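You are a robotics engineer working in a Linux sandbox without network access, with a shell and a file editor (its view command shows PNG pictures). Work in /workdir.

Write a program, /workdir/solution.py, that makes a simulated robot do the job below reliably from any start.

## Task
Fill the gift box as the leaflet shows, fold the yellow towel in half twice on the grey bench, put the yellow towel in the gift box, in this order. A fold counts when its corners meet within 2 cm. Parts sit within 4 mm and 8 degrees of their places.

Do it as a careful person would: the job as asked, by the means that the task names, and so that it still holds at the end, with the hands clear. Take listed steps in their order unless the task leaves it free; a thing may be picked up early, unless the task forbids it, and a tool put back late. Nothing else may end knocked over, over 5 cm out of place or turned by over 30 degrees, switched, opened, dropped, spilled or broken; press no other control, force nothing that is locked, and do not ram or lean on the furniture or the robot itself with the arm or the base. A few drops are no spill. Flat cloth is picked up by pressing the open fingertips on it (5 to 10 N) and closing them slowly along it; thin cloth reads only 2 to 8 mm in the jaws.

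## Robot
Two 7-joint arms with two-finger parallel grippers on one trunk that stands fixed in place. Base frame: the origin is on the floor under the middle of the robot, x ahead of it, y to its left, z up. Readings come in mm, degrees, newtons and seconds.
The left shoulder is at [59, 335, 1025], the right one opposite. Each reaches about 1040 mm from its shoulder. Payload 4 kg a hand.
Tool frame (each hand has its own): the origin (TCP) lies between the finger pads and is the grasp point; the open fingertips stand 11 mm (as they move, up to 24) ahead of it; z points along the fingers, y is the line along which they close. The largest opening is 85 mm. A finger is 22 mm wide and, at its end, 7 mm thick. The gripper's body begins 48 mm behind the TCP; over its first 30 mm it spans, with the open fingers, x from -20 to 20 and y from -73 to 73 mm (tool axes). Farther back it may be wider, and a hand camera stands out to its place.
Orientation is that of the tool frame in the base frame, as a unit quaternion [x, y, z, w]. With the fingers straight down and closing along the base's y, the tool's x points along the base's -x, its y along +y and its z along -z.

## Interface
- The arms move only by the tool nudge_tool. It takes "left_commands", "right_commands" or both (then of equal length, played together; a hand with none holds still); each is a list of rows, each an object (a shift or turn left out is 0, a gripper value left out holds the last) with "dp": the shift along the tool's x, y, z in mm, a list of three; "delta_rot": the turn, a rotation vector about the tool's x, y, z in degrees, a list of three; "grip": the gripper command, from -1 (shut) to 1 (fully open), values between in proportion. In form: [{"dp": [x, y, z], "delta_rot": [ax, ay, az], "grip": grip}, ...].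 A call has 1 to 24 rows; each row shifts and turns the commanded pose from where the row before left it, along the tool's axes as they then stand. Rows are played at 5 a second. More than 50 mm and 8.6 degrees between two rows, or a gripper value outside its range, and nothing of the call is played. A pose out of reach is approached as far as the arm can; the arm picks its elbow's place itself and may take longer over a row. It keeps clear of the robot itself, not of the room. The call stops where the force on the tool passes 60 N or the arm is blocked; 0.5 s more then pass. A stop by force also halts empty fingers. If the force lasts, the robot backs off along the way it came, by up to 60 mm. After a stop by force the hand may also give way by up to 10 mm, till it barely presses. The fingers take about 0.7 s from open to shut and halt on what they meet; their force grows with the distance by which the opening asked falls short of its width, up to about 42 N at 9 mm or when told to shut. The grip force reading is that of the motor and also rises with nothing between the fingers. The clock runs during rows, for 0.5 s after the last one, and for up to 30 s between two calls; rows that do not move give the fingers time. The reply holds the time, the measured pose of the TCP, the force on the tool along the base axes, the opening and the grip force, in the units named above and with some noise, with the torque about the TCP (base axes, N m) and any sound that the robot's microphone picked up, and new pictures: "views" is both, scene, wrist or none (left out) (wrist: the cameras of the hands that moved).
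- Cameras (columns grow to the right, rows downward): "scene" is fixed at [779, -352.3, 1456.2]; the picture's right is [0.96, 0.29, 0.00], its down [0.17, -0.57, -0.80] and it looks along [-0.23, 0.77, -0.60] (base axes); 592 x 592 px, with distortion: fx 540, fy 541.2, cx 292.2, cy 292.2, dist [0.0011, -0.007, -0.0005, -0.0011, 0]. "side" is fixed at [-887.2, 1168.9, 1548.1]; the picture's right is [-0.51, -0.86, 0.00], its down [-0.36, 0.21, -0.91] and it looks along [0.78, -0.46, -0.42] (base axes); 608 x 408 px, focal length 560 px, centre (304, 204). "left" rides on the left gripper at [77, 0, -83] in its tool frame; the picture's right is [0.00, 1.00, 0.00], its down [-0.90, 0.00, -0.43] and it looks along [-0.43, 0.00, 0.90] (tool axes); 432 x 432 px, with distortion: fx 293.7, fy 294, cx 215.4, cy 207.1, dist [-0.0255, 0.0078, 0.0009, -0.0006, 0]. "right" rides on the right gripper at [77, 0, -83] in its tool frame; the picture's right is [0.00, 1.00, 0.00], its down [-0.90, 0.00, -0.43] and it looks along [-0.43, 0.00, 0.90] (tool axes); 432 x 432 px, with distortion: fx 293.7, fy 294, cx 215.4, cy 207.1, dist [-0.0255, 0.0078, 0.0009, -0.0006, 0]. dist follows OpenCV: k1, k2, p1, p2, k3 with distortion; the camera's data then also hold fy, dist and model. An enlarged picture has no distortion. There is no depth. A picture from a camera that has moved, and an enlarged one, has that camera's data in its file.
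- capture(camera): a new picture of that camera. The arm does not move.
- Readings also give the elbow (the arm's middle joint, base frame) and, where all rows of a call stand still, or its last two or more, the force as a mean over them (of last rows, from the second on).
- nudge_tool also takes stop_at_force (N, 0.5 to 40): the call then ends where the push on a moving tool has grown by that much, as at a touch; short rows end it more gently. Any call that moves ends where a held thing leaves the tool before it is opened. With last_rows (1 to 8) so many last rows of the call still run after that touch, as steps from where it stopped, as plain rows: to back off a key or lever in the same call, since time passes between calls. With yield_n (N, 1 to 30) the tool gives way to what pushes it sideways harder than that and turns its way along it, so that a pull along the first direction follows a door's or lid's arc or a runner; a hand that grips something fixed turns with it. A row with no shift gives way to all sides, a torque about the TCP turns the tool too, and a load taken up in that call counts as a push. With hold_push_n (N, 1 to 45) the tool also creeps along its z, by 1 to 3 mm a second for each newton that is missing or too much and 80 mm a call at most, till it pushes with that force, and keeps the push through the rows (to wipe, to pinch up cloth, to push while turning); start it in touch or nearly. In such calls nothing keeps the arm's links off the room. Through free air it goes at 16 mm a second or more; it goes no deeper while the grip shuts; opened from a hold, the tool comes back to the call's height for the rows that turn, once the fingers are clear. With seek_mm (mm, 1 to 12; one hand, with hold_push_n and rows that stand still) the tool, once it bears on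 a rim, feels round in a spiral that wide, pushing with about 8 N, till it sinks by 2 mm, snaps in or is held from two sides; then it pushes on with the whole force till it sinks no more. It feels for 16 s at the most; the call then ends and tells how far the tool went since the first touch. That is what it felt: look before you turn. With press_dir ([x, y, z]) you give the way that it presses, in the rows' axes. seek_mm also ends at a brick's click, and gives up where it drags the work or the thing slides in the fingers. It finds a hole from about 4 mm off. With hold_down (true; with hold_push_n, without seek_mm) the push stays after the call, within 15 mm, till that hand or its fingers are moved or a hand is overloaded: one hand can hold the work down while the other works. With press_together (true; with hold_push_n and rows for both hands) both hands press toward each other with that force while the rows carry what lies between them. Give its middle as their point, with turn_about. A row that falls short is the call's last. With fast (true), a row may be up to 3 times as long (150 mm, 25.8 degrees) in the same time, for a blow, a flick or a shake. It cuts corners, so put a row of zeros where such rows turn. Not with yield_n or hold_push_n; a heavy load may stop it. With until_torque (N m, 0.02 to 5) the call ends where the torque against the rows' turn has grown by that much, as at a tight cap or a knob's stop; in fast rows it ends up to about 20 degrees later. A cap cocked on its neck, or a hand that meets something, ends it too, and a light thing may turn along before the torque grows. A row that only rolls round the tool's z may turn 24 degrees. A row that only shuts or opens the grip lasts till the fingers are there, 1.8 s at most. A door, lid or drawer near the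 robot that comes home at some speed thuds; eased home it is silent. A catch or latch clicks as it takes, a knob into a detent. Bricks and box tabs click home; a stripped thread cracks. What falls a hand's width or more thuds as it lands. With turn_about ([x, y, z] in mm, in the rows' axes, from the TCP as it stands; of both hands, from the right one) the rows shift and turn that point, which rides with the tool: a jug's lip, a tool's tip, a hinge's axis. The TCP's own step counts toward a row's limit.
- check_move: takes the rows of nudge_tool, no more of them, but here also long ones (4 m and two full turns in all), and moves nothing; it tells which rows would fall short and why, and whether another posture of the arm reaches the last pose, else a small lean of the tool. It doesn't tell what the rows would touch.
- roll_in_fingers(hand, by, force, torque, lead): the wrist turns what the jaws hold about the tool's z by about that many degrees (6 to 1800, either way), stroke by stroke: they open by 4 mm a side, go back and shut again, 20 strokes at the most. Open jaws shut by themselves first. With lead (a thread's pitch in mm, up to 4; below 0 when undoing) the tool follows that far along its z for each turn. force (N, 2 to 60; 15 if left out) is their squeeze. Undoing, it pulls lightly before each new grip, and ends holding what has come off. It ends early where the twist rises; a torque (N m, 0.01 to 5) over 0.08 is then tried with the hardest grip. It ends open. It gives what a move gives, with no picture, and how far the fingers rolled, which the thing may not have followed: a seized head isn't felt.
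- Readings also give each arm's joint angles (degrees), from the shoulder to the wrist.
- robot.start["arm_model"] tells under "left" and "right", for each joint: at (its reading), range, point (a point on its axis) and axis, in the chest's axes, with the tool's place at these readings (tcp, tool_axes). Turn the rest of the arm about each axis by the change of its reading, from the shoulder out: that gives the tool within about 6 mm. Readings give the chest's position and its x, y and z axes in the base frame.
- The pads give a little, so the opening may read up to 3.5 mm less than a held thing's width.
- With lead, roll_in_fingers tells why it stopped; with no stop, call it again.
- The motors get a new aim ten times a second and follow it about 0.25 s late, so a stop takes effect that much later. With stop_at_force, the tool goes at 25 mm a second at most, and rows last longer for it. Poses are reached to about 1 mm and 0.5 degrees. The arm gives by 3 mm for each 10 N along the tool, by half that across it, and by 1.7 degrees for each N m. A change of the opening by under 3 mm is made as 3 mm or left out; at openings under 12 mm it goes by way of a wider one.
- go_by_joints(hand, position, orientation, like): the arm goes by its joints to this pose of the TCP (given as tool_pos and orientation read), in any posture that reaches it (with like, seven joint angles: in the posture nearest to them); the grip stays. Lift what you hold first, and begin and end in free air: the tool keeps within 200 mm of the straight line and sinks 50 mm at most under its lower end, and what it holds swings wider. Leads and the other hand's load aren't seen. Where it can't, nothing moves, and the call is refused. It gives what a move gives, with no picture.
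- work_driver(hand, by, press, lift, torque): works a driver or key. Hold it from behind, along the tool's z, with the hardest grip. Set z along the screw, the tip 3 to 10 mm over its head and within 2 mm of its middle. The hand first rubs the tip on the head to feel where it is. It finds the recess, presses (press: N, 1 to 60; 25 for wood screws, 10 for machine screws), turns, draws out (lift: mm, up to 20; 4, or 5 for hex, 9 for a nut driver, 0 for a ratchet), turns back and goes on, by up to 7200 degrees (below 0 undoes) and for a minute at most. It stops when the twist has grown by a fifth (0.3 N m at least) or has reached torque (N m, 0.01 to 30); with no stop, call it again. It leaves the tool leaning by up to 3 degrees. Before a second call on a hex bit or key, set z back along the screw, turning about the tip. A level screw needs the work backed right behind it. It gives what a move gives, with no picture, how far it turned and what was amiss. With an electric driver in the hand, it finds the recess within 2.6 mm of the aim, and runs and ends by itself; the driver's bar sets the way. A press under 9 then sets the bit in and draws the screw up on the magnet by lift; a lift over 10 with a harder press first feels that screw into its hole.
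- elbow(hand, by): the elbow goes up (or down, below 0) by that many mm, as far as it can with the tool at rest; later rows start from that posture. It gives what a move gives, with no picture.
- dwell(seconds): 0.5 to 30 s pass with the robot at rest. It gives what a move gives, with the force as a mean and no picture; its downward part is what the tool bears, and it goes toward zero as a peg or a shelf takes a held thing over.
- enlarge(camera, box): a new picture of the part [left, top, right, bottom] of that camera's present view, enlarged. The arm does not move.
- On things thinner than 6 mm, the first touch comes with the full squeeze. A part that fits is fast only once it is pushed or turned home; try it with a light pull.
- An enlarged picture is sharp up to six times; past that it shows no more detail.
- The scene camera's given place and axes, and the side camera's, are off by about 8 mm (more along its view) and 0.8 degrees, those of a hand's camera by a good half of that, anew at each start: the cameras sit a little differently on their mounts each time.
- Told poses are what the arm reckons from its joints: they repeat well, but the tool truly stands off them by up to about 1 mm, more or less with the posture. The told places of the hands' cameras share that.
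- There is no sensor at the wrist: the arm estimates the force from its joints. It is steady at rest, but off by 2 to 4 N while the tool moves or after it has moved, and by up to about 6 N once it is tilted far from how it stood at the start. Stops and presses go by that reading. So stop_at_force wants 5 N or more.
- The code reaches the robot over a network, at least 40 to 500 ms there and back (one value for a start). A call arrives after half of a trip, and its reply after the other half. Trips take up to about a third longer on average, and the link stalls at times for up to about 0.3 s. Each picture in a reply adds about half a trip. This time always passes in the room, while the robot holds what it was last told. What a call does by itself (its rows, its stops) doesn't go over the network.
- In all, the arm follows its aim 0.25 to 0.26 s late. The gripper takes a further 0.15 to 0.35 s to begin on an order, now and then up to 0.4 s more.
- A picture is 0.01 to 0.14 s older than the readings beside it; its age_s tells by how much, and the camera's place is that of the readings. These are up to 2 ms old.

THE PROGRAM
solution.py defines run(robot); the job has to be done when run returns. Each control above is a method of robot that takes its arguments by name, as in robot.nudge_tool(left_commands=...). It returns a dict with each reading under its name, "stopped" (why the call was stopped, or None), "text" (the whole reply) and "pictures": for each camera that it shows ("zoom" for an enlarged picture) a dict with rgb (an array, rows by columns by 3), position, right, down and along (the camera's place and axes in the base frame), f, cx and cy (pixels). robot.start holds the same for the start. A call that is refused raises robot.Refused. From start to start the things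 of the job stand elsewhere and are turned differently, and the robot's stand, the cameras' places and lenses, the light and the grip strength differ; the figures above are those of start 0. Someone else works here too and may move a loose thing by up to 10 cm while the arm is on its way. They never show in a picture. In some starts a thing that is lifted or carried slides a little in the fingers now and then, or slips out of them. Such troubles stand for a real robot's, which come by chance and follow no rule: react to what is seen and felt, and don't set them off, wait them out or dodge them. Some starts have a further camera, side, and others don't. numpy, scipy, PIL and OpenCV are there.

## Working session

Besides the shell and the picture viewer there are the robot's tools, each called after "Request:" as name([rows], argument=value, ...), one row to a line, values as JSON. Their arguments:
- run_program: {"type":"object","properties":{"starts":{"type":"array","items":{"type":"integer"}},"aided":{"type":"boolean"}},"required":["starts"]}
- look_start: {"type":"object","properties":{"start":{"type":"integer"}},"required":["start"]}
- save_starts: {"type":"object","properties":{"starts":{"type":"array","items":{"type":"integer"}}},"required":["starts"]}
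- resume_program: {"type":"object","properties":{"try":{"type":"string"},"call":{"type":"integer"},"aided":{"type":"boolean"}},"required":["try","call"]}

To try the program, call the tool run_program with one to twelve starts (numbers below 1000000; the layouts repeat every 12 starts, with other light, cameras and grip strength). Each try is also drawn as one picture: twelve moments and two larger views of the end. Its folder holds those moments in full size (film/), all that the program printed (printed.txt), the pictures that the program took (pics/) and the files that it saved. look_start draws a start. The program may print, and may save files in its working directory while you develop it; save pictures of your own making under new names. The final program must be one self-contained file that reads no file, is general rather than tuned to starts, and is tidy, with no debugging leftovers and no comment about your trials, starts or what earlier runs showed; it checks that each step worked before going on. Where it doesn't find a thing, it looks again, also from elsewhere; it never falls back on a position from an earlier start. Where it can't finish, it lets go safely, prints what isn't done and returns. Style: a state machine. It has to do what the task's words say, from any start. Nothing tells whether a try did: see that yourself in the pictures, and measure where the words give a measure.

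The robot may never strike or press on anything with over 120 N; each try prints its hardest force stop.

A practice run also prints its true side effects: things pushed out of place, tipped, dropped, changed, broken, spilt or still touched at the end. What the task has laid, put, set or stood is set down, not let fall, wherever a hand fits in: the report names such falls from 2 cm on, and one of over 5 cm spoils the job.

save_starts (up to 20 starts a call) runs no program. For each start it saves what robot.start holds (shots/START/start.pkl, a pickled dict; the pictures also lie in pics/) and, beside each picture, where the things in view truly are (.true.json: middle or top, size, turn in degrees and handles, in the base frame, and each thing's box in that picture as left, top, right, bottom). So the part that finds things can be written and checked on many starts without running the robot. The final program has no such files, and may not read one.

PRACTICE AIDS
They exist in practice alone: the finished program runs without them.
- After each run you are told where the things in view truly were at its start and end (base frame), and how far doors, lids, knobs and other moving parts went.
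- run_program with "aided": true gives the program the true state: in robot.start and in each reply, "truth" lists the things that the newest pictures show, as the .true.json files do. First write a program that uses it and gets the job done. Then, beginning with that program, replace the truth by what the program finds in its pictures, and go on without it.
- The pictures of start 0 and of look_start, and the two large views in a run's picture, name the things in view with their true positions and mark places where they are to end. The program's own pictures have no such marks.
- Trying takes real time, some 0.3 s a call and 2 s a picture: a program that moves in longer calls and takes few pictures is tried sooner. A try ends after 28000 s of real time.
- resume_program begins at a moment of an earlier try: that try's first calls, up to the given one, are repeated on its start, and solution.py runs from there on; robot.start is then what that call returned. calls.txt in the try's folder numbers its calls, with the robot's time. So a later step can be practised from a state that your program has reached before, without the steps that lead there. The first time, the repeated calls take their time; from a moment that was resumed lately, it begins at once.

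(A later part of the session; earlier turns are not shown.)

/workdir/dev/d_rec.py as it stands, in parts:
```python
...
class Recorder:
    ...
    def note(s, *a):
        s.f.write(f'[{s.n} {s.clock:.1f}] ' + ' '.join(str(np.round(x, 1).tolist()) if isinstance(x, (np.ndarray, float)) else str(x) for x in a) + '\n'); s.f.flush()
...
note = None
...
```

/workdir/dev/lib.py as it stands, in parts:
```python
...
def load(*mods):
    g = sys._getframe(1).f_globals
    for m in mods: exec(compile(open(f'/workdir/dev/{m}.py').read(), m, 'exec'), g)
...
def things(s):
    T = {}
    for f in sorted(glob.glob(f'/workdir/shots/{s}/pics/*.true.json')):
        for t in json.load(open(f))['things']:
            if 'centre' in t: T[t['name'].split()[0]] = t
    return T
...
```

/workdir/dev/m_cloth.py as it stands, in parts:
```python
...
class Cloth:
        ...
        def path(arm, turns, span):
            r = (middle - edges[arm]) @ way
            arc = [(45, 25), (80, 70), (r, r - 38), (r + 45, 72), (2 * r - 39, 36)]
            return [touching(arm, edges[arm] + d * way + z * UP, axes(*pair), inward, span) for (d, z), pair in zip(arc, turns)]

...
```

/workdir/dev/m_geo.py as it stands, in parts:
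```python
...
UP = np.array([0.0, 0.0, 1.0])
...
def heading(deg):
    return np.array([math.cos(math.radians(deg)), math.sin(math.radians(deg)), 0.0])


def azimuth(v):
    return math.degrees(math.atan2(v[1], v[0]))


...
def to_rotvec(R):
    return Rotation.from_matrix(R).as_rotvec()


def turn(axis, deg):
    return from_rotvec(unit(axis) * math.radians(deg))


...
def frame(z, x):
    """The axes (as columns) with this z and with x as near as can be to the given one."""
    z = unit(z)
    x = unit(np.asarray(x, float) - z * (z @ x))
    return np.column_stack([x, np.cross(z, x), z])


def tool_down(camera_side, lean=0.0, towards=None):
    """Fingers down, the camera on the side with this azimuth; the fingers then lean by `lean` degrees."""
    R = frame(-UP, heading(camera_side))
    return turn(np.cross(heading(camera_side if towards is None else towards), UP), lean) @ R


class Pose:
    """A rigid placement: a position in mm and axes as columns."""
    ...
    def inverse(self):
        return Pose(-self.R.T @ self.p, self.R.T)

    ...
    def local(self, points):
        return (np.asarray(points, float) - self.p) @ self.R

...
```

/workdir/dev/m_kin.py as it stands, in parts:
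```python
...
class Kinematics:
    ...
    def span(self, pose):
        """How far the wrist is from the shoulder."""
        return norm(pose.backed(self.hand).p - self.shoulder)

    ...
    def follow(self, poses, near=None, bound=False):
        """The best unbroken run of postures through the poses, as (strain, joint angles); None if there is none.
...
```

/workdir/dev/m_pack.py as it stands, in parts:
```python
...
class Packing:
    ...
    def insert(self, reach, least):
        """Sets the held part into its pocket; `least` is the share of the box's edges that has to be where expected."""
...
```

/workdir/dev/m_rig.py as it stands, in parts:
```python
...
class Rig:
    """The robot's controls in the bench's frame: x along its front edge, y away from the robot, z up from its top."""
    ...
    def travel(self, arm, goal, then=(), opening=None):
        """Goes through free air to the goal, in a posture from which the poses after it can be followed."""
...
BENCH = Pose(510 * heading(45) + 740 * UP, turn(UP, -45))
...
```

```bash
cd /workdir; cat dev/m_pack.py dev/m_col.py
```

```text
# ---------------------------------------------------------------- filling the box

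RIGHT_PARKED = Pose([400.0, -350.0, 260.0], tool_down(75))
SURVEY_SIDES = (((-15, 18), (195, 18), (250, 20)), ((30, 22), (150, 22), (90, -15)))
# Where to try next, across and along the fingers' closing line, when a part has come down on its pocket's rim.
PROBES = [(0, 0), (1.5, 0), (-1.5, 0), (0, 1.4), (0, -1.4), (3, 0), (-3, 0), (1.8, 1.5), (-1.8, -1.5), (1.8, -1.5), (-1.8, 1.5), (4.5, 0), (-4.5, 0)]


class Packing:
    """The left hand's work on the parts, and what is known about the things on the bench."""

    def __init__(self, rig):
        self.rig, self.arm = rig, rig.left
        self.box = self.board = None
        self.leaflet, self.heap, self.loose, self.seated = [], [], {}, []
        self.part = self.held = self.width = None

    def poses(self):
        return {**self.loose, **{part: self.box * seat(part) for part in self.seated}}

    def obstacles(self, but=None):
        board = [(solid, self.board * Pose(middle)) for solid, middle in Board.pieces]
        heap = [(solid, pose) for solid, pose in self.heap if but not in self.loose or solid.distance(pose.local(self.loose[but].p)) > 15]
        others = [(part.solid, pose) for part, pose in self.poses().items() if part is not but]
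        return self.leaflet + heap + board + box_obstacles(self.box) + others

    def next_part(self):
        return next((part for part in PARTS if part not in self.seated), None)

    # Looking

    def look_from(self, target, side, tilt, distance, arm=None):
        arm = arm or self.arm
        self.rig.travel(arm, viewpoint(arm, np.array(target, float), side, tilt, distance), opening=None if self.held else 85.0)
        return self.rig.look(arm.name, steady=True)

    def overview(self, x, y):
        return self.look_from([x, y, 0], 90, -17, 520)

    def see_board(self):
        return self.overview(self.board.p[0] if self.board else self.arm.kin.shoulder[0] - 75, 220)

    def in_view(self, view, box):
        """Which of the insert's edge points show, with neither the fingers nor a part before them."""
        bodies = [(box * seat(part)).apply(np.maximum(part.solid.corners(), [-99, -99, POCKET_DEPTH - part.solid.half[2]]) * [1.04, 1.04, 1])
                  for part in self.seated]
        mask = behind_fingers(view) | painted(view, bodies, 1)
        if self.held:
            mask |= painted(view, [(view.tool * self.held).apply(self.part.solid.corners())], 5)
        pixels = view.project(box.apply(EDGE_POINTS))
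        return view.inside(pixels, 6) & (sample(mask.astype(np.float32), pixels[None])[0] < 0.1)

    def find_box(self):
        for x, y in ([self.box.p[:2]] if self.box else []) + [(300, 230), (420, 200), (150, 200), (350, 120)]:
            view = self.overview(x, y)
            box = find_box(view, self.in_view, self.seated, self.box)
            if box:
                self.box = box
                note('BOX', box.p, azimuth(box.R[:, 0]))  #D
                return view
        raise Trouble("the gift box was not found")

    def see_box(self, reaches, least):
        """Corrects the box's pose from where the hand is; `least` is the share of its edges that has to agree."""
        view = self.rig.look("left", steady=True)
        box, share, count = fit_box([view], self.box, self.in_view, reaches=reaches)
        note('SEEBOX', f'{share:.2f} of {count}', (box.p - self.box.p), azimuth(self.box.R.T @ box.R[:, 0]) * 10)  #D
        if count > 50 and share < least:
            raise Trouble("the box is not where it was")
        if share * count > 30 and share > 0.5:
            self.box = box
        return view

    def calibrate(self, arm):
        """Learns from views all round the insert how this hand's camera sits on its mount; returns the box's pose."""
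        insert = self.box.apply([-92, 0, INSERT_TOP])
        outward = azimuth(insert - arm.kin.shoulder)
        views = [self.look_from(insert, outward + side, tilt, 380, arm) for side, tilt in ((90, -35), (90, 20), (0, -25), (-90, 20), (-90, -35))]
        box = fit_box(views, self.box, self.in_view, calibrate=True, reaches=(10.0, 6.0, 3.0, 1.5, 1.2))[0]
        shares = [fit_box([view], box, self.in_view, reaches=(1.5,))[1] for view in views]
        note('CALIB' if arm is self.arm else 'RCAL', np.round(shares, 2).tolist(), box.p, azimuth(box.R[:, 0]), views[0].mount[:3], np.degrees(views[0].mount[3:]) * 10)  #D
        if min(shares) < 0.3:
            views[0].mount[:] = 0
            raise Trouble("the views of the box do not agree")
        return box

    def survey(self, parts, x, sides, overview=None):
        """Looks at the bench round x from three sides, and notes the poses of the parts found there."""
        region = (x - 290, -50, 4), (x + 290, 440, 125)
        wholes, closeups = [overview or self.overview(x, 220)], {part: [] for part in parts}
        for side, tilt in sides:
            view = self.look_from([x, 190, 30], side, tilt, 400)
            wholes.append(view)
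            for part in parts:
                for spot in blobs(wholes, part, *region, count=3 if part.colour == "black" else 1):
                    if view.inside(view.project(spot), 10):
                        closeups[part].append(self.rig.look_at("left", spot, 60))
        for part in parts:
            for spot in blobs(wholes, part, *region, count=3):
                near = [view for view in closeups[part] if view.inside(view.project(spot), 70)]
                merit, pose = best_fit(wholes, near, part, spot) if len(near) > 1 else (0, None)
                if merit > 1.25:
                    self.note_part(part, at_rest(near, part, pose), near)
                    note('PART', part.colour, merit * 100, self.poses()[part].p, self.poses()[part].R[:, 2] * 100, true_error(self.rig, part, self.poses()[part]))  #D
                    break
        return wholes

    def note_part(self, part, pose, views):
        """Notes a part as in its place or as loose. The top of a box is its lettered end."""
        there = (self.box * seat(part)).inverse() * pose
        if norm(there.p) < 9 and angle_between(there.R[:, 2], UP) < 12:
            self.seated.append(part)
        else:
            self.loose[part] = pose if part.solid.foot or lettering(views, part, pose) > 0 else pose * OVER

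    def take_stock(self):
        """Finds the board, what else is in the way, and the parts whose places are not known."""
        def missing():
            return [part for part in PARTS if part not in self.poses()]

        view = self.see_board()
        x = view.on_level(view.c, 0)[0]
        self.loose = {part: pose for part, pose in self.loose.items() if not is_gone(view, part, pose)}
        wholes = self.survey(missing(), x, SURVEY_SIDES[0], view) if missing() else [view]
        self.board = Board().find(wholes) or self.board
        if self.board is None:
            raise Trouble("the board was not found")
        self.leaflet, self.heap = leaflet_obstacle(view) or self.leaflet, heap_obstacle(view) or self.heap
        for x, sides in ((x + 280, 0), (self.box.p[0], 0), (x, 1), (x - 120, 1), (x + 280, 1), (self.box.p[0] + 100, 1)):
            if self.next_part() in missing():
                self.survey(missing(), x, SURVEY_SIDES[sides])
        if self.next_part() in missing():
            raise Trouble(f"the {self.next_part().title} was not found")

    def check_box(self):
        """Looks again at the parts that were put in, closely at those that seem amiss."""
        view = self.find_box()
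        doubtful = [part for part in self.seated if not self.sits(view, part)]
        self.seated = [part for part in self.seated if part not in doubtful]
        for sides in SURVEY_SIDES:
            doubtful = [part for part in doubtful if part not in self.poses()]
            if doubtful:
                self.survey(doubtful, self.box.apply([-92, 0, 0])[0], sides, view)

    def sits(self, view, part):
        pose = self.box * seat(part)
        seen, edges = refine([view], part, pose, np.diag([0.5, 0.5, 4.0, 0.05, 0.05, 0.01]), 0.3, (4.0, 3.0, 2.0, 1.2))
        note('SITS', part.colour, np.round(agreement(view, part, pose), 2).tolist(), f'{edges:.2f}', seen.p - pose.p, turn_between(seen.R, pose.R))  #D
        return not is_gone(view, part, pose) and norm(seen.p - pose.p) < 11 and turn_between(seen.R, pose.R) < 12

    # Taking

    def plan(self, part):
        """What to move next so that this part can go in: a part, its Move, and whether that leads into the pocket."""
        pose, obstacles = self.loose[part], self.obstacles(part)
        direct = plan_move(self.arm, part, pose, alike(part, self.box * seat(part)), obstacles)
        if direct and direct.cost < 6.8:
            return part, direct, True
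        aside = plan_aside(self.arm, part, pose, obstacles)
        if direct and (aside is None or aside.cost > direct.cost - 1):
            return part, direct, True
        if aside:
            return part, aside, False
        for other in sorted(self.loose, key=lambda other: norm(self.loose[other].p - pose.p))[1:4]:
            aside = plan_aside(self.arm, other, self.loose[other], self.obstacles(other))
            if aside:
                return other, aside, False
        del self.loose[part]
        raise Trouble(f"the hand cannot get at the {part.title}")

    def check_loose(self):
        view = self.rig.look("left", steady=True)
        for part in [part for part, pose in self.loose.items() if is_gone(view, part, pose)]:
            del self.loose[part]
            raise Trouble(f"the {part.title} is not where it was")

    def take(self, part, move):
        """Grips the part as planned, if the last looks find all as it was, and lifts it."""
        rig, arm, reach, planned = self.rig, self.arm, move.take, self.loose[part]
        rig.travel(arm, reach.above, [reach.pose], opening=reach.opening)
        self.check_loose()
        pose, edges = refine([rig.look_at("left", planned.p, 48)], part, planned, 0.5 * SLIDING, slack=0.0)
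        note('TAKE', part.colour, f'cost {move.cost:.1f} tilt {move.grasp.tilt} down {move.grasp.down} open {reach.opening} edges {edges:.2f}', pose.p - planned.p, true_error(rig, part, pose))  #D
        if edges < 0.22:
            del self.loose[part]
            raise Trouble(f"the {part.title} is not where it was")
        reach = Reach(pose * planned.inverse() * reach.pose, reach.opening, (reach.above.p - reach.pose.p)[2])
        fingertips = reach.pose.apply(hand_points(reach.opening))[:, 2].min()
        rig.go({arm: [reach.raised(max(25, pose.apply(part.solid.corners())[:, 2].max() + 12 - fingertips))]}, speed=120.0)
        self.check_loose()
        del self.loose[part]
        if rig.move({arm: [reach.pose]}, speed=25.0, stop_at_force=7):
            raise Trouble(f"the fingers met something on their way to the {part.title}")
        rig.grip([arm], move.grasp.width - 5)
        note('GRIP', arm.width, 'for', move.grasp.width, arm.read('finger_force'), arm.force, arm.pose.p - reach.pose.p)  #D
        if not -3.8 < arm.width - move.grasp.width < 2:
            rig.grip([arm], reach.opening)
            raise Trouble(f"the fingers did not close on the {part.title} as they should")
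        self.part, self.width = part, move.grasp.width
        self.held = arm.pose.inverse() * pose.shifted(reach.pose.R[:, 1] * (reach.pose.R[:, 1] @ (arm.pose.p - reach.pose.p)))
        self.carry([reach.raised(35), reach.above], speed=100.0)

    def check_hold(self):
        if self.arm.width < self.width - 3.8:
            self.held = None
            raise Trouble(f"the {self.part.title} slipped from the fingers")

    def carry(self, poses, **options):
        why = self.rig.move({self.arm: poses}, **options)
        self.check_hold()
        if why:
            raise Trouble(f"the {self.part.title} could not be carried on ({why})")

    # Putting

    def see_hold(self, way, doubt):
        part, tool = self.part, self.arm.pose
        pose = tool * self.held
        seen = in_fingers(self.rig.look_at("left", pose.p, part.solid.half[2] + 16), part, pose, way, doubt)
        note('HELD prior', true_error(self.rig, part, pose), 'fit', true_error(self.rig, part, seen))  #D
        self.held = tool.inverse() * seen

    def way_to(self, goals):
        """The hand's way to the best of these places for the held part and that place; None if there is none."""
        put = plan_put(self.arm, self.part, self.held.inverse(), self.width, goals, self.obstacles(), self.arm.joints)
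        return put and put[1]

    def insert(self, reach, least):
        """Sets the held part into its pocket; `least` is the share of the box's edges that has to be where expected."""
        rig, arm, part = self.rig, self.arm, self.part
        goal = min(alike(part, seat(part)), key=lambda pose: turn_between(self.box.R @ pose.R, (reach.pose * self.held).R))
        if part.solid.foot:
            goal = Pose(goal.p, frame(UP, self.box.R.T @ (reach.pose * self.held).R[:, 0]))

        def over(height, probe=(0, 0)):
            pose = (self.box * goal * self.held.inverse()).shifted(height * UP)
            return pose.shifted(probe[0] * np.cross(pose.R[:, 1], UP) + probe[1] * pose.R[:, 1])

        def lower(probe):
            self.carry([over(POCKET_DEPTH + 5, probe)], speed=40.0)
            why = rig.move({arm: [over(-12, probe)]}, speed=14.0, stop_at_force=6)
            self.check_hold()
            note('IN', probe, why and why[:16], self.box.R.T @ (arm.pose.p - over(0).p), arm.force)  #D
            return (arm.pose.p - over(0).p)[2]

        rig.travel(arm, reach.above, [reach.pose])
        self.check_hold()
        self.see_box((8.0, 4.0, 2.0, 1.2), least)
        self.see_hold(UP, 0.12)
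        self.carry([over(POCKET_DEPTH + 55), over(POCKET_DEPTH + 14)], speed=70.0)
        self.see_box((3.0, 1.5, 1.0), 0.28)
        height = lower((0, 0))
        if height > POCKET_DEPTH - 7:
            if height > POCKET_DEPTH - 2:
                self.held = arm.pose.inverse() * (arm.pose * self.held).shifted((POCKET_DEPTH - height) * UP)
            self.carry([arm.pose.shifted(10 * UP)], speed=40.0)
            self.see_box((3.0, 1.5, 1.0), 0.28)
            self.see_hold(np.cross(arm.pose.R[:, 1], UP), 0.0)
            for probe in PROBES:
                if lower(probe) < POCKET_DEPTH - 7:
                    break
                self.carry([arm.pose.shifted(7 * UP)], speed=40.0)
            else:
                self.carry([over(POCKET_DEPTH + 70)], speed=70.0)
                raise Trouble(f"the {part.title} does not go into its pocket")
        self.release(reach.opening)
        self.seated.append(part)
        if not self.sits(self.see_box((3.0, 1.5, 1.0), 0.0), part):
            self.check_box()

    def release(self, opening):
        reach = Reach(self.arm.pose, opening, 90)
        self.rig.grip([self.arm], opening)
        self.held = None
        self.rig.move({self.arm: [reach.raised(35), reach.above]}, speed=100.0)

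    def set_aside(self, reach):
        """Sets the held part down on the bench."""
        rig, arm, goal = self.rig, self.arm, reach.pose * self.held
        rig.travel(arm, reach.above, [reach.pose])
        self.check_hold()
        rig.look("left", steady=True)
        self.see_hold(goal.R[:, 2], 0.12)
        pose = goal * self.held.inverse()
        self.carry([pose.shifted(18 * UP)], speed=80.0)
        why = rig.move({arm: [pose.shifted(-10 * UP)]}, speed=14.0, stop_at_force=5)
        note('ASIDE', why and why[:16], arm.pose.p - pose.p, arm.force)  #D
        self.loose[self.part] = goal
        self.release(reach.opening)

    def put_down(self):
        """Frees the hand of the part it holds, at any free spot."""
        pose = self.arm.pose * self.held
        for lying in (False, True):
            for spot in free_spots(pose.p, self.obstacles()):
                reach = self.way_to(resting_places(self.part, pose, spot, lying))
                if reach:
                    return self.set_aside(reach)
        return self.lower_here()

    def lower_here(self):
        """Lowers the held part straight down over the bench until it bears, and lets go."""
        pose = self.arm.pose * self.held
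        self.rig.move({self.arm: [self.arm.pose.shifted(max(0.0, 60 - pose.p[1]) * heading(90))]}, speed=80.0)
        self.rig.move({self.arm: [self.arm.pose.shifted(-pose.p[2] * UP)]}, speed=20.0, stop_at_force=5)
        self.release(self.width + 12)

    def back_off(self):
        """Lifts the hand straight out from among the things."""
        if self.arm.pose.p[2] < 150:
            reach = Reach(self.arm.pose, 0, 90)
            self.rig.move({self.arm: [reach.raised(35), reach.above]}, speed=80.0)


# ---------------------------------------------------------------- colours

GREY = 150.0
# Hue, its leeway, and the least chroma (as a share of the bench's brightness) and saturation of each colour.
COLOURS = {"green": (126, 30, 0.15, 0.2), "orange": (21, 9.5, 0.2, 0.58), "pink": (334, 17, 0.2, 0.17), "purple": (268, 22, 0.1, 0.15),
           "blue": (224, 14, 0.14, 0.25), "red": (2, 12, 0.22, 0.33), "teal": (174, 26, 0.15, 0.25),
           "wood": (36, 6.5, 0.15, 0.24), "navy": (224, 16, 0.07, 0.3)}


def cached(function):
    def lookup(view, *key):
        if (function, *key) not in view.cache:
            view.cache[(function, *key)] = function(view, *key)
        return view.cache[(function, *key)]
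    return lookup


def ramp(excess, width):
    return np.clip(0.5 + excess / width, 0, 1).astype(np.float32)


def sample(image, pixels):
    """The image's values at these places; zero outside it."""
    pixels = np.asarray(pixels, np.float32)
    flat = pixels.reshape(-1, pixels.shape[-2], 2)
    return cv2.remap(image, flat, None, cv2.INTER_LINEAR).reshape(pixels.shape[:-1] + image.shape[2:])


@cached
def balanced(view):
    """The picture as floats, with the colour cast taken out and the bench's grey at a fixed brightness."""
    rgb = cv2.GaussianBlur(view.rgb, (0, 0), 0.7).astype(np.float32)
    if view.whole:
        grid = np.stack(np.meshgrid(*(np.arange(8, n - 8, 6) for n in view.size)), axis=-1)
        there = sample(balanced(view.whole), view.whole.project(view.pose.p + 1e4 * view.rays(grid)))
        return rgb * (there.mean(axis=(0, 1)) / sample(rgb, grid).mean(axis=(0, 1))).astype(np.float32)
    total = rgb.sum(axis=2) + 20
    grey = rgb[(np.ptp(rgb, axis=2) / total < 0.07) & (total > 200) & (rgb.max(axis=2) < 250)]
    if len(grey) < 500:
        return rgb
    return rgb / np.median(grey / grey.mean(axis=1, keepdims=True), axis=0) * np.float32(GREY / np.percentile(grey.mean(axis=1), 65))


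@cached
def shades(view):
    """Hue, saturation and brightness."""
    return cv2.split(cv2.cvtColor(balanced(view).astype(np.float32) / GREY, cv2.COLOR_RGB2HSV))


@cached
def tint(view, name):
    """From 0 to 1: how surely each pixel has the named colour."""
    hue, saturation, value = shades(view)
    if name == "black":
        r, g, b = cv2.split(balanced(view) / GREY)
        return np.minimum.reduce([ramp(0.44 - value, 0.12), ramp(0.12 - saturation * value, 0.05), ramp(0.03 - g + (r + b) / 2, 0.02)])
    if name == "white":
        return np.minimum(ramp(value - 1.12, 0.15), ramp(0.16 - saturation, 0.08))
    middle, leeway, chroma, least = COLOURS[name]
    return np.minimum.reduce([ramp(leeway - np.abs(wrap(hue - middle)), 4), ramp(saturation * value - chroma, 0.05), ramp(saturation - least, 0.08)])


def flat_matches(view, image, z, template, count=1, step=4.0):
    """The poses at which a flat pattern, template(x, y), best matches the image laid on the level z; best first."""
    reach = view.on_level(view.c, z)[:2] + np.array([[-560.0], [560.0]])
    x, y = np.meshgrid(*(np.arange(low, high, step) for low, high in reach.T))
    plan = sample(image, view.project(np.stack([x, y, np.full_like(x, z)], axis=-1)))
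    u, v = np.meshgrid(*[np.arange(-220.0, 221.0, step)] * 2)
    found = []
    for yaw in range(0, 360, 4):
        c, s, _ = heading(yaw)
        score = cv2.matchTemplate(plan, template(c * u + s * v, c * v - s * u).astype(np.float32), cv2.TM_CCORR)
        _, best, _, corner = cv2.minMaxLoc(score)
        found.append((best * step ** 2, Pose([*(reach[0] + 220 + step * np.array(corner)), 0.0], turn(UP, yaw))))
    scores = np.array([score for score, _ in found])
    peaks = [match for match, top in zip(found, ndimage.maximum_filter1d(scores, 9, mode="wrap")) if match[0] == top]
    return sorted(peaks, key=lambda match: -match[0])[:count]
```

```bash
cd /workdir; dev/lg 036 'CALIB\|RCAL\|GAP\|LANE\|OBLONG\|LIFTED\|OVER\|INSIDE' 200 | grep -v "^\[.*CALIB.*zzz" | head -90
```

```text
== runs/036_start24
[19 32] CALIB [0.85,0.77,0.92,0.82,0.85] [340.7,194.3,0.5] 77.7 [4.1,-4,-7.8] [1.6,-4.7,3.3]
[37 61.4] RCAL [0.99,0.95,1,0.91,0.91] [340.7,193.5,-0.3] 77.7 [-0.2,0.5,-1.6] [1.7,2,-1.3]
== runs/036_start26
[19 31.4] CALIB [0.98,0.97,1,0.64,0.99] [333.3,182.6,-0] 174.3 [1.3,-4.6,5.9] [-3.4,0.6,2.3]
[37 58.8] RCAL [0.95,0.91,0.95,0.78,0.98] [333.5,182.7,-0.3] 174.4 [3.1,0.3,5.8] [0.2,2.3,0]
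[283 398.8] LANE -10 [-238.8,175.9]
[349 525.1] GAP1 worst 10 [[129,51,3],[120,48,8],[-154,63,8],[-147,57,3]]
[352 530.4] OBLONG [-155.7,55.7,0] -1.6 [283.1,210.1] [289.9,213.7] 0.963
[376 575.7] GAP2 worst 16 [[-148,60,28],[-164,60,18],[-163,62,7],[-156,59,3]]
[382 587.2] OBLONG [-166.2,58.1,0] -2.9 [143.4,211.2] [148.5,214.7] 0.946
[393 609.3] LIFTED 9 -13 [[-136,239,369],[-139,194,340],[-139,194,328],[-115,185,324]]
[395 613.9] OVER 7.6 [[252,309,225],[258,266,194],[259,266,179],[283,257,187]]
[402 621.4] GAP3 worst 45 [[231,97,18],[218,100,13],[221,102,7],[262,112,7]] [[-44,-96,14],[-57,-94,9],[-55,-92,3],[-16,-78,3]]
[405 625.4] INSIDE True [91.1,118]
[405 625.4] OBLONG [-58.9,-96.5,0] -1.3 [143.3,213.4] [147.8,219.4] 0.912
== runs/036_start28
[19 31.2] CALIB [0.93,0.92,0.99,0.87,0.99] [271.4,196.8,-0.5] 107.8 [-2.8,-0.6,-0.1] [-6.7,-5.8,3.6]
[37 58.9] RCAL [1,0.96,1,0.95,0.99] [269.4,196.7,-0.1] 108 [0.5,-0.4,2.4] [-1.3,3.7,6.4]
[324 442.1] LANE -61.1 [-237.6,103.9]
== runs/036_start29
[22 41.8] CALIB [0.79,0.58,0.76,0.58,0.72] [377.6,208.5,-0.8] -171.4 [-1.2,2.5,-6.7] [-3.9,2.3,-3.4]
[40 76.7] RCAL [0.95,0.96,1,0.9,0.98] [377.3,206.6,-0.9] -171.4 [1.2,-4.2,-4.8] [-0.8,1.5,-0.5]
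== runs/036_start32
[19 33.6] CALIB [0.96,0.85,0.95,0.86,0.96] [347.5,204.7,-0] -1 [1.7,-1.3,3.5] [1,2.7,3.4]
[37 65.3] RCAL [0.97,0.82,1,0.92,0.88] [348.4,204.6,0.6] -1.4 [-2.5,1,3.3] [-0.7,-1.2,2.1]
[336 545.1] LANE 0.2 [-295.9,200.2]
[476 863] GAP1 worst 11 [[140,44,3],[129,41,8],[-141,54,9],[-136,46,3]]
[479 868.6] OBLONG [-141.6,45.5,0] -0.9 [281.8,209.9] [290.5,212.7] 0.962
[503 917.1] GAP2 worst 21 [[-134,46,29],[-146,44,18],[-153,56,9],[-147,47,3]]
[509 929.4] OBLONG [-151.9,43.3,0] -1.9 [142,211.1] [144.5,215.2] 0.962
[520 954.3] LIFTED 9.5 -13.1 [[-128,215,372],[-141,206,369],[-147,190,345],[-124,177,328]]
[522 959.5] OVER 22.6 [[352,306,212],[344,295,198],[353,291,175],[377,285,167]]
[529 968.5] GAP3 worst 24 [[342,103,26],[330,107,19],[329,123,11],[339,124,7]] [[-54,-102,22],[-65,-98,15],[-67,-83,7],[-56,-82,3]]
[532 972.9] INSIDE False [104.4,123]
[532 972.9] OBLONG [-69.6,-101.2,0] -8.6 [146.3,215.4] [148.9,223.8] 0.941
== runs/036_start33
[19 36.2] CALIB [0.99,0.97,1,0.67,0.99] [376.9,201.7,0.7] 151 [3.2,-1.5,3.5] [-0.3,2.6,-7.6]
[37 69.1] RCAL [0.94,0.94,0.95,0.78,0.97] [378.2,202.4,-0.2] 151 [0,-6.4,7.1] [-3.5,4,1.2]
[310 543.3] LANE 6.1 [-143.9,184.1]
[460 910.2] GAP1 worst 15 [[-122,52,3],[-128,61,16],[141,57,9],[155,63,3]]
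[463 916] OBLONG [-129.2,50.2,0] 1.8 [282.8,210.8] [291.6,215] 0.953
[486 968.6] GAP2 worst 14 [[-131,52,3],[-138,59,11],[-132,49,17],[-124,56,29]]
[492 982.9] OBLONG [-137.2,49.5,0] 1 [143.8,210.1] [145.8,215] 0.959
[505 1014.2] LIFTED 9.5 -6 [[-117,197,329],[-124,187,341],[-132,202,366],[-122,230,371]]
[507 1019.6] OVER 21.4 [[344,324,174],[328,314,179],[320,330,211],[337,341,225]]
[514 1029.7] GAP3 worst 21 [[247,188,7],[237,179,12],[232,173,18],[238,170,30]] [[-58,-75,3],[-62,-87,8],[-64,-95,14],[-56,-95,26]]
[517 1035.1] INSIDE True [90.3,111.2]
[517 1035.1] OBLONG [-68.4,-96.1,0] -4.5 [142.9,211.4] [144.7,215.5] 0.954
```

```bash
cd /workdir; cat dev/t_v.py; cat dev/lib.py; ls runs/036_start32 runs/036_start32/pics | tail -22; dev/lo 036_start32 500 540 150
```

```text
from lib import *
load('m_geo','m_kin','m_rig','d_exp','m_col','m_out','m_box','m_part','m_hand'); from mont import mont
ims=[]
for a in sys.argv[3:]:
    run,ks=a.split(':'); V=replay(run)
    for k in ks.split(','):
        v=V[max(i for i in V if i<=int(k))]; im=v.rgb[...,::-1].copy(); cv2.putText(im,f'{run[-2:]}:{k}',(3,20),0,.7,(0,255,255),2); ims.append(im)
mont(ims,'/workdir/v/a.png',int(sys.argv[1]),int(sys.argv[2]))
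import pickle, glob, json, sys, os
def load(*mods):
    g = sys._getframe(1).f_globals
    for m in mods: exec(compile(open(f'/workdir/dev/{m}.py').read(), m, 'exec'), g)
def pic(path):
    import cv2, numpy as np
    d = json.load(open(path[:-4] + '.json')); d['rgb'] = cv2.imread(path)[..., ::-1].copy(); return d
def views(run, cam=None):
    """(call number, picture dict, reply) of each captured picture of a run"""
    d = glob.glob(f'/workdir/runs/{run}')[0]; log = pickle.load(open(d + '/log.pkl', 'rb'))
    acc = {}
    for i, (n, k, r) in enumerate(log): acc = {**acc, **r}; log[i] = (n, k, acc)
    caps = [(i, c, r) for i, (n, k, r) in enumerate(log) if i for c in r['pictures']]
    fs = sorted(glob.glob(d + '/pics/*.png'), key=lambda f: int(os.path.basename(f).split('_')[0]))[-len(caps):]
    return {i: (pic(f), r) for f, (i, c, r) in zip(fs, caps) if cam in (None, c)}
def wrist(V, k, m, cam='left'):
    g = sys._getframe(1).f_globals; base = g['BENCH'].inverse(); p, r = V[k]
    return g['View'](p, cam, base, m, base * g['Pose'](r[cam + '_tool_pos'], g['Rotation'].from_quat(r[cam + '_orientation']).as_matrix()))
def things(s):
    T = {}
    for f in sorted(glob.glob(f'/workdir/shots/{s}/pics/*.true.json')):
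        for t in json.load(open(f))['things']:
            if 'centre' in t: T[t['name'].split()[0]] = t
    return T
def data30(s):
    """overview, calibration, survey views, zooms {name: [views]} of run 030"""
    import numpy as np
    g = sys._getframe(1).f_globals; base = g['BENCH'].inverse(); m = np.zeros(6)
    V = views(f'030_start{s}'); names = [l.split()[3] for l in open(f'/workdir/runs/030_start{s}/log.txt') if 'ZOOM' in l]; full, zooms = [], {}
    for k in sorted(V):
        p, r = V[k]; T = base * g['Pose'](r['left_tool_pos'], g['Rotation'].from_quat(r['left_orientation']).as_matrix())
        if p['f'] < 300: full.append(g['View'](p, 'left', base, m, T))
        else: zooms.setdefault(names.pop(0), []).append(g['View'](p, 'left', base, m, T, full[-1]))
    return full[:2], full[2:7], full[7:], zooms
def replay(run):
    """{call: View} of a run's left/right pictures, with the calibrated mount taken from the log"""
    import numpy as np, re
    g = sys._getframe(1).f_globals; base = g['BENCH'].inverse(); m = np.zeros(6); out = {}; whole = {}
    for l in open(f'/workdir/runs/{run}/log.txt'):
        if 'CALIB' in l: a, b = re.findall(r'\[([^\[\]]*)\]', l)[-2:]; m[:3] = eval(a); m[3:] = np.radians(eval(b)) / 10
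    for l in open(f'/workdir/runs/{run}/log.txt'):
        if 'MOUNTED' in l: m[:] = eval(l[l.index('MOUNTED') + 8:])
    log = pickle.load(open(f'/workdir/runs/{run}/log.pkl', 'rb'))
    for k, (p, r) in views(run).items():
        cam = log[k][1].get('camera'); hand = cam in ('left', 'right')
        T = base * g['Pose'](r[cam + '_tool_pos'], g['Rotation'].from_quat(r[cam + '_orientation']).as_matrix()) if hand else None
        out[k] = g['View'](p, cam, base, m if cam == 'left' else np.zeros(6), T, whole.get(cam) if log[k][0] == 'enlarge' else None, r[cam + '_width'] if hand else None)
        out[k].truth = {t['name'].split()[0]: t for t in r.get('truth', []) if 'centre' in t}
        if log[k][0] != 'enlarge': whole[cam] = out[k]
    return out

def recal(V):
    """recalibrates the mount of a replay with the present box model"""
    g = sys._getframe(1).f_globals; base = g['BENCH'].inverse(); cal = [V[k] for k in sorted(V) if k <= 19][-5:]; t = cal[-1].truth['gift']
    return g['fit_box'](cal, g['Pose'](g['at_height'](base.apply(t['centre']), 0), g['turn'](g['UP'], t['yaw'] + 45.)), lambda v, b: v.inside(v.project(b.apply(g['EDGE_POINTS'])), 6) & ~g['sample'](g['behind_fingers'](v).astype('f'), v.project(b.apply(g['EDGE_POINTS']))[None])[0].astype(bool), True, (6., 3., 1.5, 1.))[0]
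568_left.json
568_left.png
569_zoom.json
569_zoom.png
577_left.json
577_left.png
578_zoom.json
578_zoom.png
580_left.json
580_left.png
586_left.json
586_left.png
588_left.json
588_left.png
589_zoom.json
589_zoom.png
592_left.json
592_left.png
593_zoom.json
593_zoom.png
596_left.json
596_left.png
[500 909.4] PINCH left w 8 [114,228,5] lean 6.9 c0[-6,-178,-2] True
[500 909.4] PINCH right w 8 [106,58,5] lean 21.5 c0[2,-9,-2] True
[500 909.4] TOOK [[108,49,3],[109,46,28],[-138,56,8],[-133,47,3]]
[501 913.5] LOW [-98,229,31] [-95,55,27] [[-94,46,24],[-89,43,49],[-150,57,9],[-144,47,3]]
[503 917.1] GAP2 worst 21 [[-134,46,29],[-146,44,18],[-153,56,9],[-147,47,3]]
[507 924.5] FINDBOX 7494 [347.5,206.6,0] -0.7 0.75 61
[507 924.5] BOX [348.2,205.4,0] -1.1
[509 929.4] OBLONG [-151.9,43.3,0] -1.9 [142,211.1] [144.5,215.2] 0.962
[512 934.2] INSPECT left [-151.9,43.3,0] -1.9 (-1,-1)
[515 939.2] INSPECT left [-151.9,43.3,0] -1.9 (-1,-1)
[519 949.5] PINCH left w 10.3 [-88,86,8] lean 20.7 c3[-43,-28,-5] False
[520 954.3] LIFTED 9.5 -13.1 [[-128,215,372],[-141,206,369],[-147,190,345],[-124,177,328]]
[522 959.5] OVER 22.6 [[352,306,212],[344,295,198],[353,291,175],[377,285,167]]
[529 968.5] GAP3 worst 24 [[342,103,26],[330,107,19],[329,123,11],[339,124,7]] [[-54,-102,22],[-65,-98,15],[-67,-83,7],[-56,-82,3]]
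[532 972.9] FINDBOX 7553 [347.2,206.2,0] -0.8 0.70 61
[532 972.9] BOX [347.7,205.3,0] -1
[532 972.9] INSIDE False [104.4,123]
[532 972.9] OBLONG [-69.6,-101.2,0] -8.6 [146.3,215.4] [148.9,223.8] 0.941
[535 978.9] INSPECT left [325.6,104.7,4] -9.8 (-1,-1)
[538 984.2] INSPECT left [325.6,104.7,4] -9.8 (-1,-1)
```

```bash
cd /workdir/dev; python3 t_v.py 4 432 036_start32:509,511,512,514,515,532,534,535,537,538 036_start26:384,385 && echo ok
```

```text
ok
```

View /workdir/v/a.png

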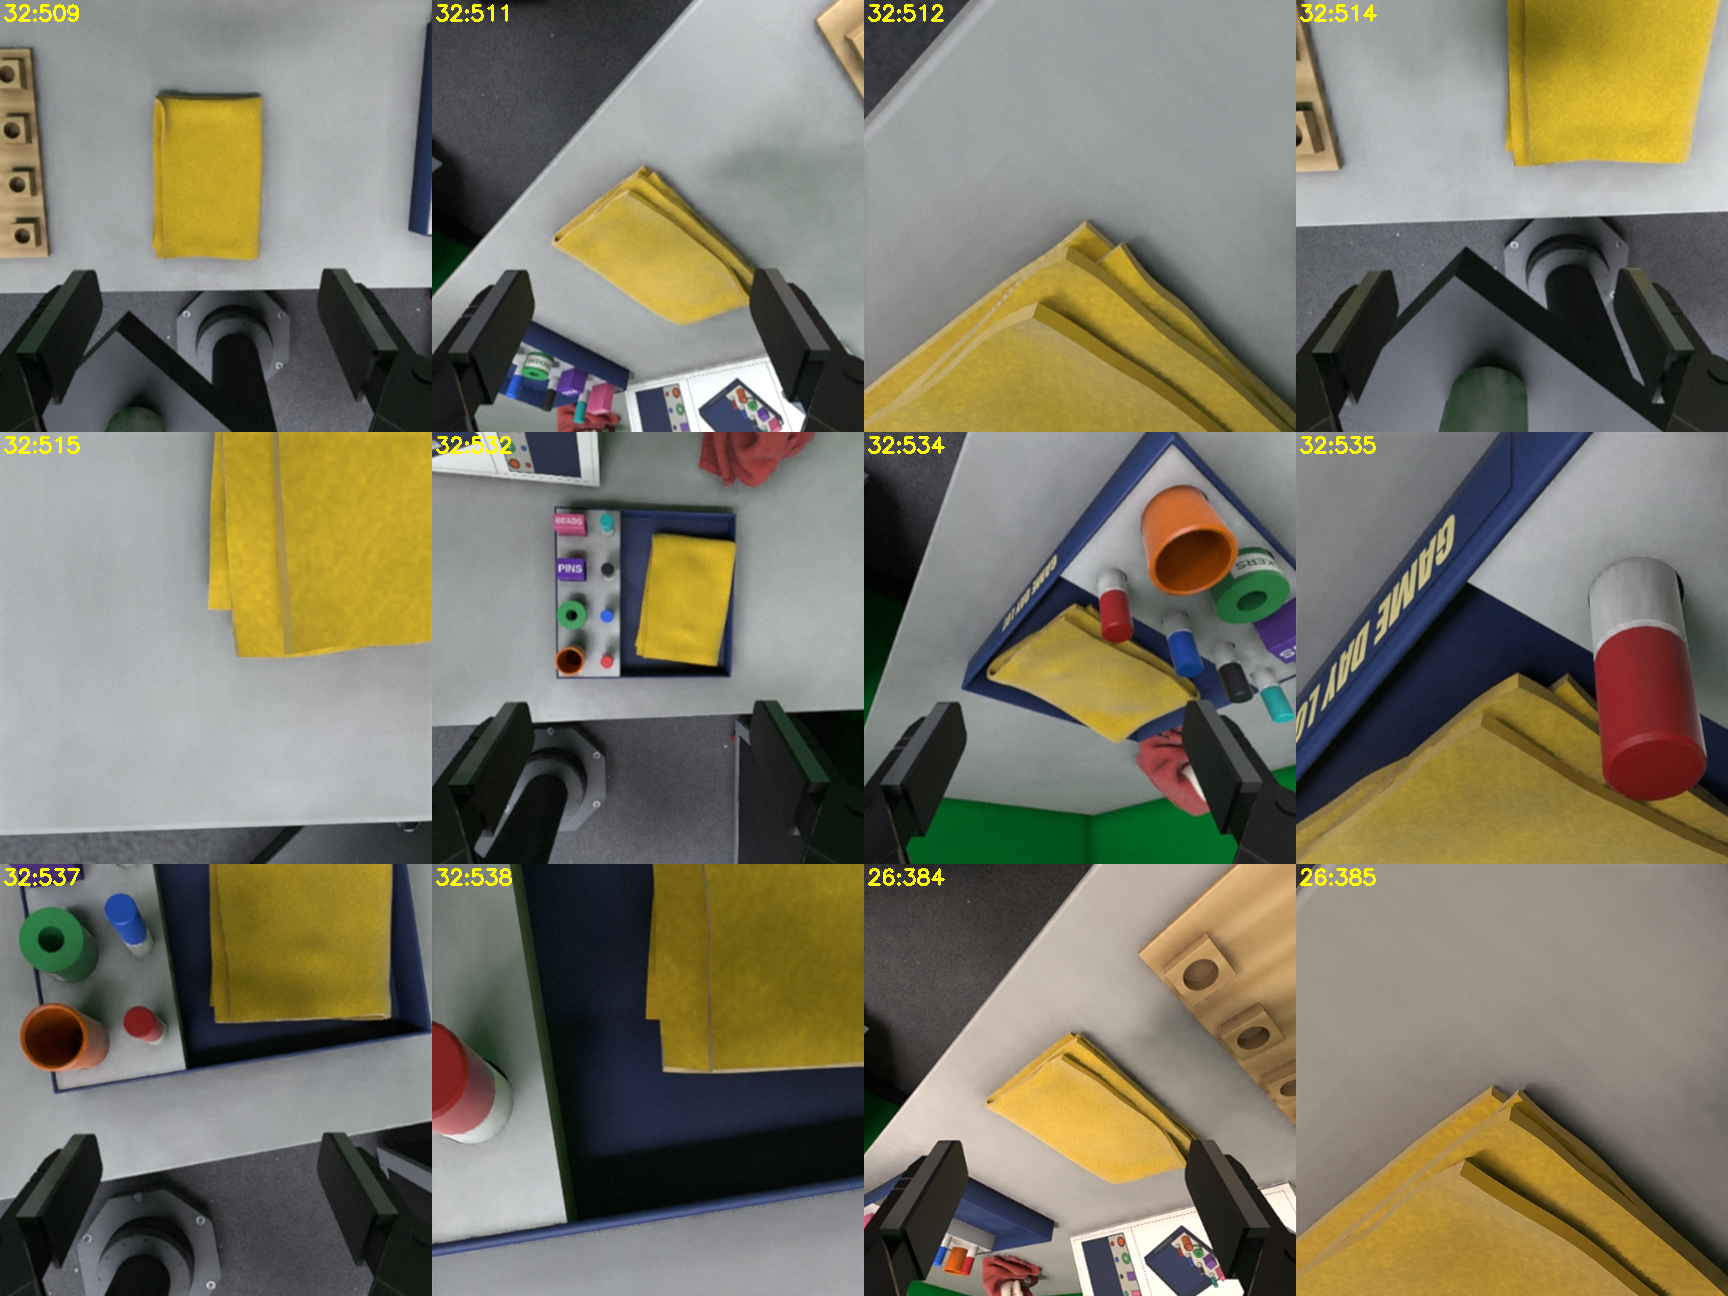

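```bash
cd /workdir; for f in runs/0[23]*/log.txt; do g=$(grep -h 'GAP2' $f | head -1 | cut -c1-110); [ -n "$g" ] && echo "$f $g $(tail -1 $f | cut -c1-40)"; done; python3 - <<'E'
import sys; sys.path.insert(0,'/workdir/dev')
from lib import *
load('m_geo','m_kin','m_rig')
for s in range(12):
    T=things(s); t=T['gift']; b=BENCH.inverse()*Pose(t['centre'],turn(UP,t['yaw'])); bay=b*Pose([49,0,0])
    k=T.get('keepsake'); kp=BENCH.local(k['centre']) if k else None
    print(s, b.p.round()[:2], round(azimuth(b.R[:,0])), 'bay', bay.p.round()[:2], 'axis', round((azimuth(bay.R[:,1])+52)%180-52), 'board', kp.round()[:2], round(k['yaw']+45), [n for n in T if n not in ('gift','keepsake','pink','purple','green','orange','teal','black','blue','red','yellow')])
E
```

```text
runs/035_start1/log.txt [13 254.5] GAP2 01:[-13,-12] 32:[-8,3] 03:[-4,-12] 12:[1,3] 02:[-12,-9] 13:[10,0] worst 18 [39 306.5] real 211.6
runs/036_start26/log.txt [376 575.7] GAP2 worst 16 [[-148,60,28],[-164,60,18],[-163,62,7],[-156,59,3]] [414 639.3] real 1605.2
runs/036_start32/log.txt [503 917.1] GAP2 worst 21 [[-134,46,29],[-146,44,18],[-153,56,9],[-147,47,3]] [541 989.1] real 2595.3
runs/036_start33/log.txt [486 968.6] GAP2 worst 14 [[-131,52,3],[-138,59,11],[-132,49,17],[-124,56,29]] [526 1052.1] real 2794.8
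0 [340. 194.] 78 bay [350. 242.] axis -12 board [-269.  195.] 0 []
1 [424. 173.] -1 bay [473. 172.] axis 89 board [-205.  180.] 0 ['leaflet']Traceback (most recent call last):
  File "<stdin>", line 7, in <module>
AttributeError: 'NoneType' object has no attribute 'round'
```

```bash
cd /workdir; python3 - <<'E'
import sys; sys.path.insert(0,'/workdir/dev')
from lib import *
load('m_geo','m_kin','m_rig')
for s in range(12):
    T=things(s); t=T['gift']; b=BENCH.inverse()*Pose(t['centre'],turn(UP,t['yaw'])); bay=b*Pose([49,0,0])
    k=T.get('keepsake'); kp=BENCH.local(k['centre']).round()[:2] if k else None
    print(s, b.p.round()[:2], round(azimuth(b.R[:,0])), 'bay', bay.p.round()[:2], 'axis', round((azimuth(bay.R[:,1])+52)%180-52), 'board', kp)
E
ls runs | tail -30; cat runs/035_start1/calls.txt | head -20; grep -n 'resum' -ri runs/035_start1/*.txt | head; cat dev/x2.py dev/e32.py dev/mx
```

```text
0 [340. 194.] 78 bay [350. 242.] axis -12 board [-269.  195.]
1 [424. 173.] -1 bay [473. 172.] axis 89 board [-205.  180.]
2 [334. 183.] 174 bay [285. 188.] axis 84 board None
3 [379. 196.] 66 bay [399. 240.] axis -24 board [-238.  194.]
4 [269. 196.] 108 bay [254. 243.] axis 18 board [-305.  180.]
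5 [377. 208.] -171 bay [328. 200.] axis 99 board [-271.  213.]
6 [405. 201.] 20 bay [451. 217.] axis 110 board [-255.  180.]
7 [425. 198.] 66 bay [445. 243.] axis -24 board [-238.  189.]
8 [348. 204.] -1 bay [397. 203.] axis 89 board [-362.  180.]
9 [378. 203.] 151 bay [335. 227.] axis 61 board [-213.  211.]
10 [402. 231.] 90 bay [402. 280.] axis 0 board [-310.  194.]
11 [395. 196.] -19 bay [442. 180.] axis 71 board [-255.  180.]
029_start7
029_start8
029_start9
030_start0
030_start2
030_start4
030_start6
030_start8
030_start9
031_start0
031_start2
031_start3
031_start5
031_start6
031_start9
032_start12
032_start14
032_start17
032_start19
032_start20
032_start21
033_start11
034_start1
035_start1
036_start24
036_start26
036_start28
036_start29
036_start32
036_start33
1 3.2 s nudge_tool
2 7.5 s nudge_tool
3 7.8 s capture
4 10.8 s nudge_tool
5 12.2 s nudge_tool
6 13.8 s nudge_tool
7 16.6 s nudge_tool
8 19.2 s nudge_tool
9 21.0 s nudge_tool
10 23.7 s nudge_tool
11 24.0 s capture
12 27.3 s nudge_tool
13 28.6 s nudge_tool
14 30.5 s nudge_tool
15 33.3 s nudge_tool
16 34.8 s nudge_tool
17 40.5 s nudge_tool
18 44.0 s nudge_tool
19 44.3 s capture
20 45.8 s nudge_tool
def fold2(s, ring):
    L, R, rig = s.left, s.right, s.rig
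    o = Oblong(ring); nl, nr, fr = (bounding_corner(ring, o.frame, w) for w in ((-1, -1), (1, -1), (1, 1)))
    print('CORNERS', I(nl), I(nr), I(fr))
    way = unit(nl - nr); mid = (nr + nl - 11.5 * way) / 2; side = unit(fr - nr); inward = np.cross(UP, side); ahead = np.cross(way, UP)
    def axes(tilt, lean): return turn(-inward, lean) @ tool_down(azimuth(side), tilt, azimuth(inward))
    edges = {L: fr - 24 * side, R: nr + 14 * side}
    s.pinch({L: Pinch.across(L, edges[L], inward, axes(7, 0), inward, drift=0.5), R: Pinch.across(R, edges[R], inward, axes(7, 20), inward, drift=0.5)})
    S(s, 'PINCH', L, R)
    shy = np.clip(-0.2 * (nl[0] + 140), 0, 10)
    def path(r): return [(45, 25, 5, 5, 25), (80, 70, 0, 0, 30), (r, r - 38, 0, 5, 33), (r + 45, 72, 0, 10 + shy, 32), (2 * r - 39, 36, 0, 15 + shy, 30)]
    P = {a: path((mid - edges[a]) @ way) for a in (L, R)}
    for sl in (slice(0, 1), slice(1, 3), slice(3, 5)):
        rig.go({L: [touching(L, edges[L] + d * way + z * UP, axes(tilt, 0), inward) for d, z, tilt, _, _ in P[L][sl]],
                R: [touching(R, edges[R] + d * way + z * UP, axes(tilt, lean), inward, 716) for d, z, _, tilt, lean in P[R][sl]]}, speed=100.0)
        S(s, 'AT', L, R)
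    s.slip_out([L, R], 45 * way + 5 * UP, 55.0); S(s, 'OPEN'); gaps(s, 'GAP2')
def inspect(s, corner):
    for side, tilt in ((90, -25), (225, 25), (180, 30), (270, 25)):
        try:
            s.rig.travel(s.left, viewpoint(s.left, corner + 12 * UP, side, tilt, 250)); s.rig.look('left'); s.rig.look_at('left', corner + 12 * UP, 55)
        except Trouble as e: print(e)
def carry(s, stack, bay):
    arm, width, rig = s.left, stack.size[0], s.rig
    inward, grip = stack.frame.R[:, 1], 0.42 * width
    ahead = azimuth(inward)
    s.pinch({arm: Pinch.across(arm, stack.frame.apply([grip, 0, 0]), inward, tool_down(ahead - 90, 16, ahead), inward, bite=48.0, drift=0.5, clear=32.0)}, push=8.0)
    S(s, 'PINCH', arm)
    skew = 90 - angle_between(arm.pose.R[:, 0], UP); start = s.grasp(arm)
    rig.go({arm: [touching(arm, start + [0, 0, z] + d * inward, turn(inward, -skew) @ tool_down(ahead - 90, tilt, ahead), inward) for d, z, tilt in ((15, 45, 10), (70, 150, 5), (120, 260, 0))]}, speed=110.0)
    S(s, 'LIFT', arm)
    if bay.R[:, 1] @ (bay.p - arm.kin.shoulder) < 0: bay = Pose(bay.p, bay.R @ turn(UP, 180))
    ahead = azimuth(bay.R[:, 1])
    way = [touching(arm, bay.apply([grip - width / 2, y, z]), tool_down(ahead - 90, tilt, ahead), span=716)
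           for y, z, tilt in ((95, 290, 0), (105, 185, 0), (70, 150, 0), (5, 100, 0), (-35, 62, 3), (-52, 32, 5))]
    rig.travel(arm, way[0], way[1:]); S(s, 'OVER', arm)
    rig.go({arm: way[1:]}, speed=110.0); S(s, 'DOWN', arm)
    s.slip_out([arm], bay.R @ [0, -18, 14], 58.0); S(s, 'LAID'); gaps(s, 'GAP3'); rig.look_at('scene', bay.p, 200)
def run(robot):
    s = begin(robot); ring = outline(s.rig.look('left'), 7); S(s, 'START')
    fold2(s, ring)
    s.rig.travel(s.right, PARKED); o = Oblong(s.survey(-70, z=14)); print('OBLONG', I(o.frame.p), round(azimuth(o.frame.R[:, 0]), 1), I(o.size), I(o.overall))
    inspect(s, o.frame.p)
    carry(s, o, s.bay)
def run(robot):
    rig = Rig(robot, BENCH); s = Packing(rig)
    rig.travel(rig.right, RIGHT_PARKED)
    s.find_box(); s.calibrate(); s.take_stock(np.array([-270.0, 190.0, 0.0])); fails = 0
    while len(s.seated) < 8 and fails < 3:
        part = PARTS[len(s.seated)]
        try:
            obs = s.obstacles(part); move = plan_move(s.arm, part, s.loose[part], alike(part, s.box * seat(part)), obs)
            if move and move.cost < 7: s.take(part, move); s.insert(move)
            else: move = plan_aside(s.arm, part, s.loose[part], obs); s.take(part, move); s.set_aside(move)
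        except (Trouble, robot.Refused) as e:
            note('TROUBLE', e); fails += 1
            if s.held: break
            s.take_stock(s.board.p)
    s.look_from(s.box.p, 90, -17, 450); print('seated', len(s.seated), 'fails', fails)
#!/bin/sh
/workdir/dev/mk m_col.py m_out.py m_box.py m_part.py m_hand.py m_plan.py m_pack.py m_cloth.py x_base.py "$@"
```

```bash
cd /workdir/dev; cat > e40.py <<'E'
def flat_tool(ahead, pitch, yaw, side):
    """tool pointing along azimuth `ahead`, turned by yaw in the cloth's plane, then pitched down about the hem"""
    R = frame(heading(ahead + yaw), heading(ahead + yaw + 90 * side))
    return turn(np.cross(UP, heading(ahead)), pitch) @ R
def run(robot):
    rig = Rig(robot, BENCH)
    rig.travel(rig.right, Pose([400.0, -350.0, 260.0], tool_down(75)))
    for arm in (rig.left, rig.right):
        if arm is rig.right: rig.travel(rig.left, Pose([-300.0, 130.0, 280.0], tool_down(90, 10)))
        for x in (0, 60, 120):
            for pitch in (15, 30, 45):
                out = []
                for yaw in (-20, 0, 20):
                    for side in (1, -1):
                        pose = Pose([x, -24, 18], flat_tool(90, pitch, yaw, side))
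                        f = arm.kin.follow([pose])
                        step = arm.pose.inverse() * pose
                        r = robot.check_move(**{arm.name + '_commands': [{'dp': step.p.tolist(), 'delta_rot': np.degrees(to_rotvec(step.R)).tolist()}]})
                        note('CHK', arm.name, x, pitch, yaw, side, f'span {arm.kin.span(pose):.0f}', f and f[1][0].round().astype(int).tolist(), '|', r['text'][:400].replace('\n', ' '))
E
./mk m_col.py e40.py
```

```text
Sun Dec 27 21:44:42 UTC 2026
```

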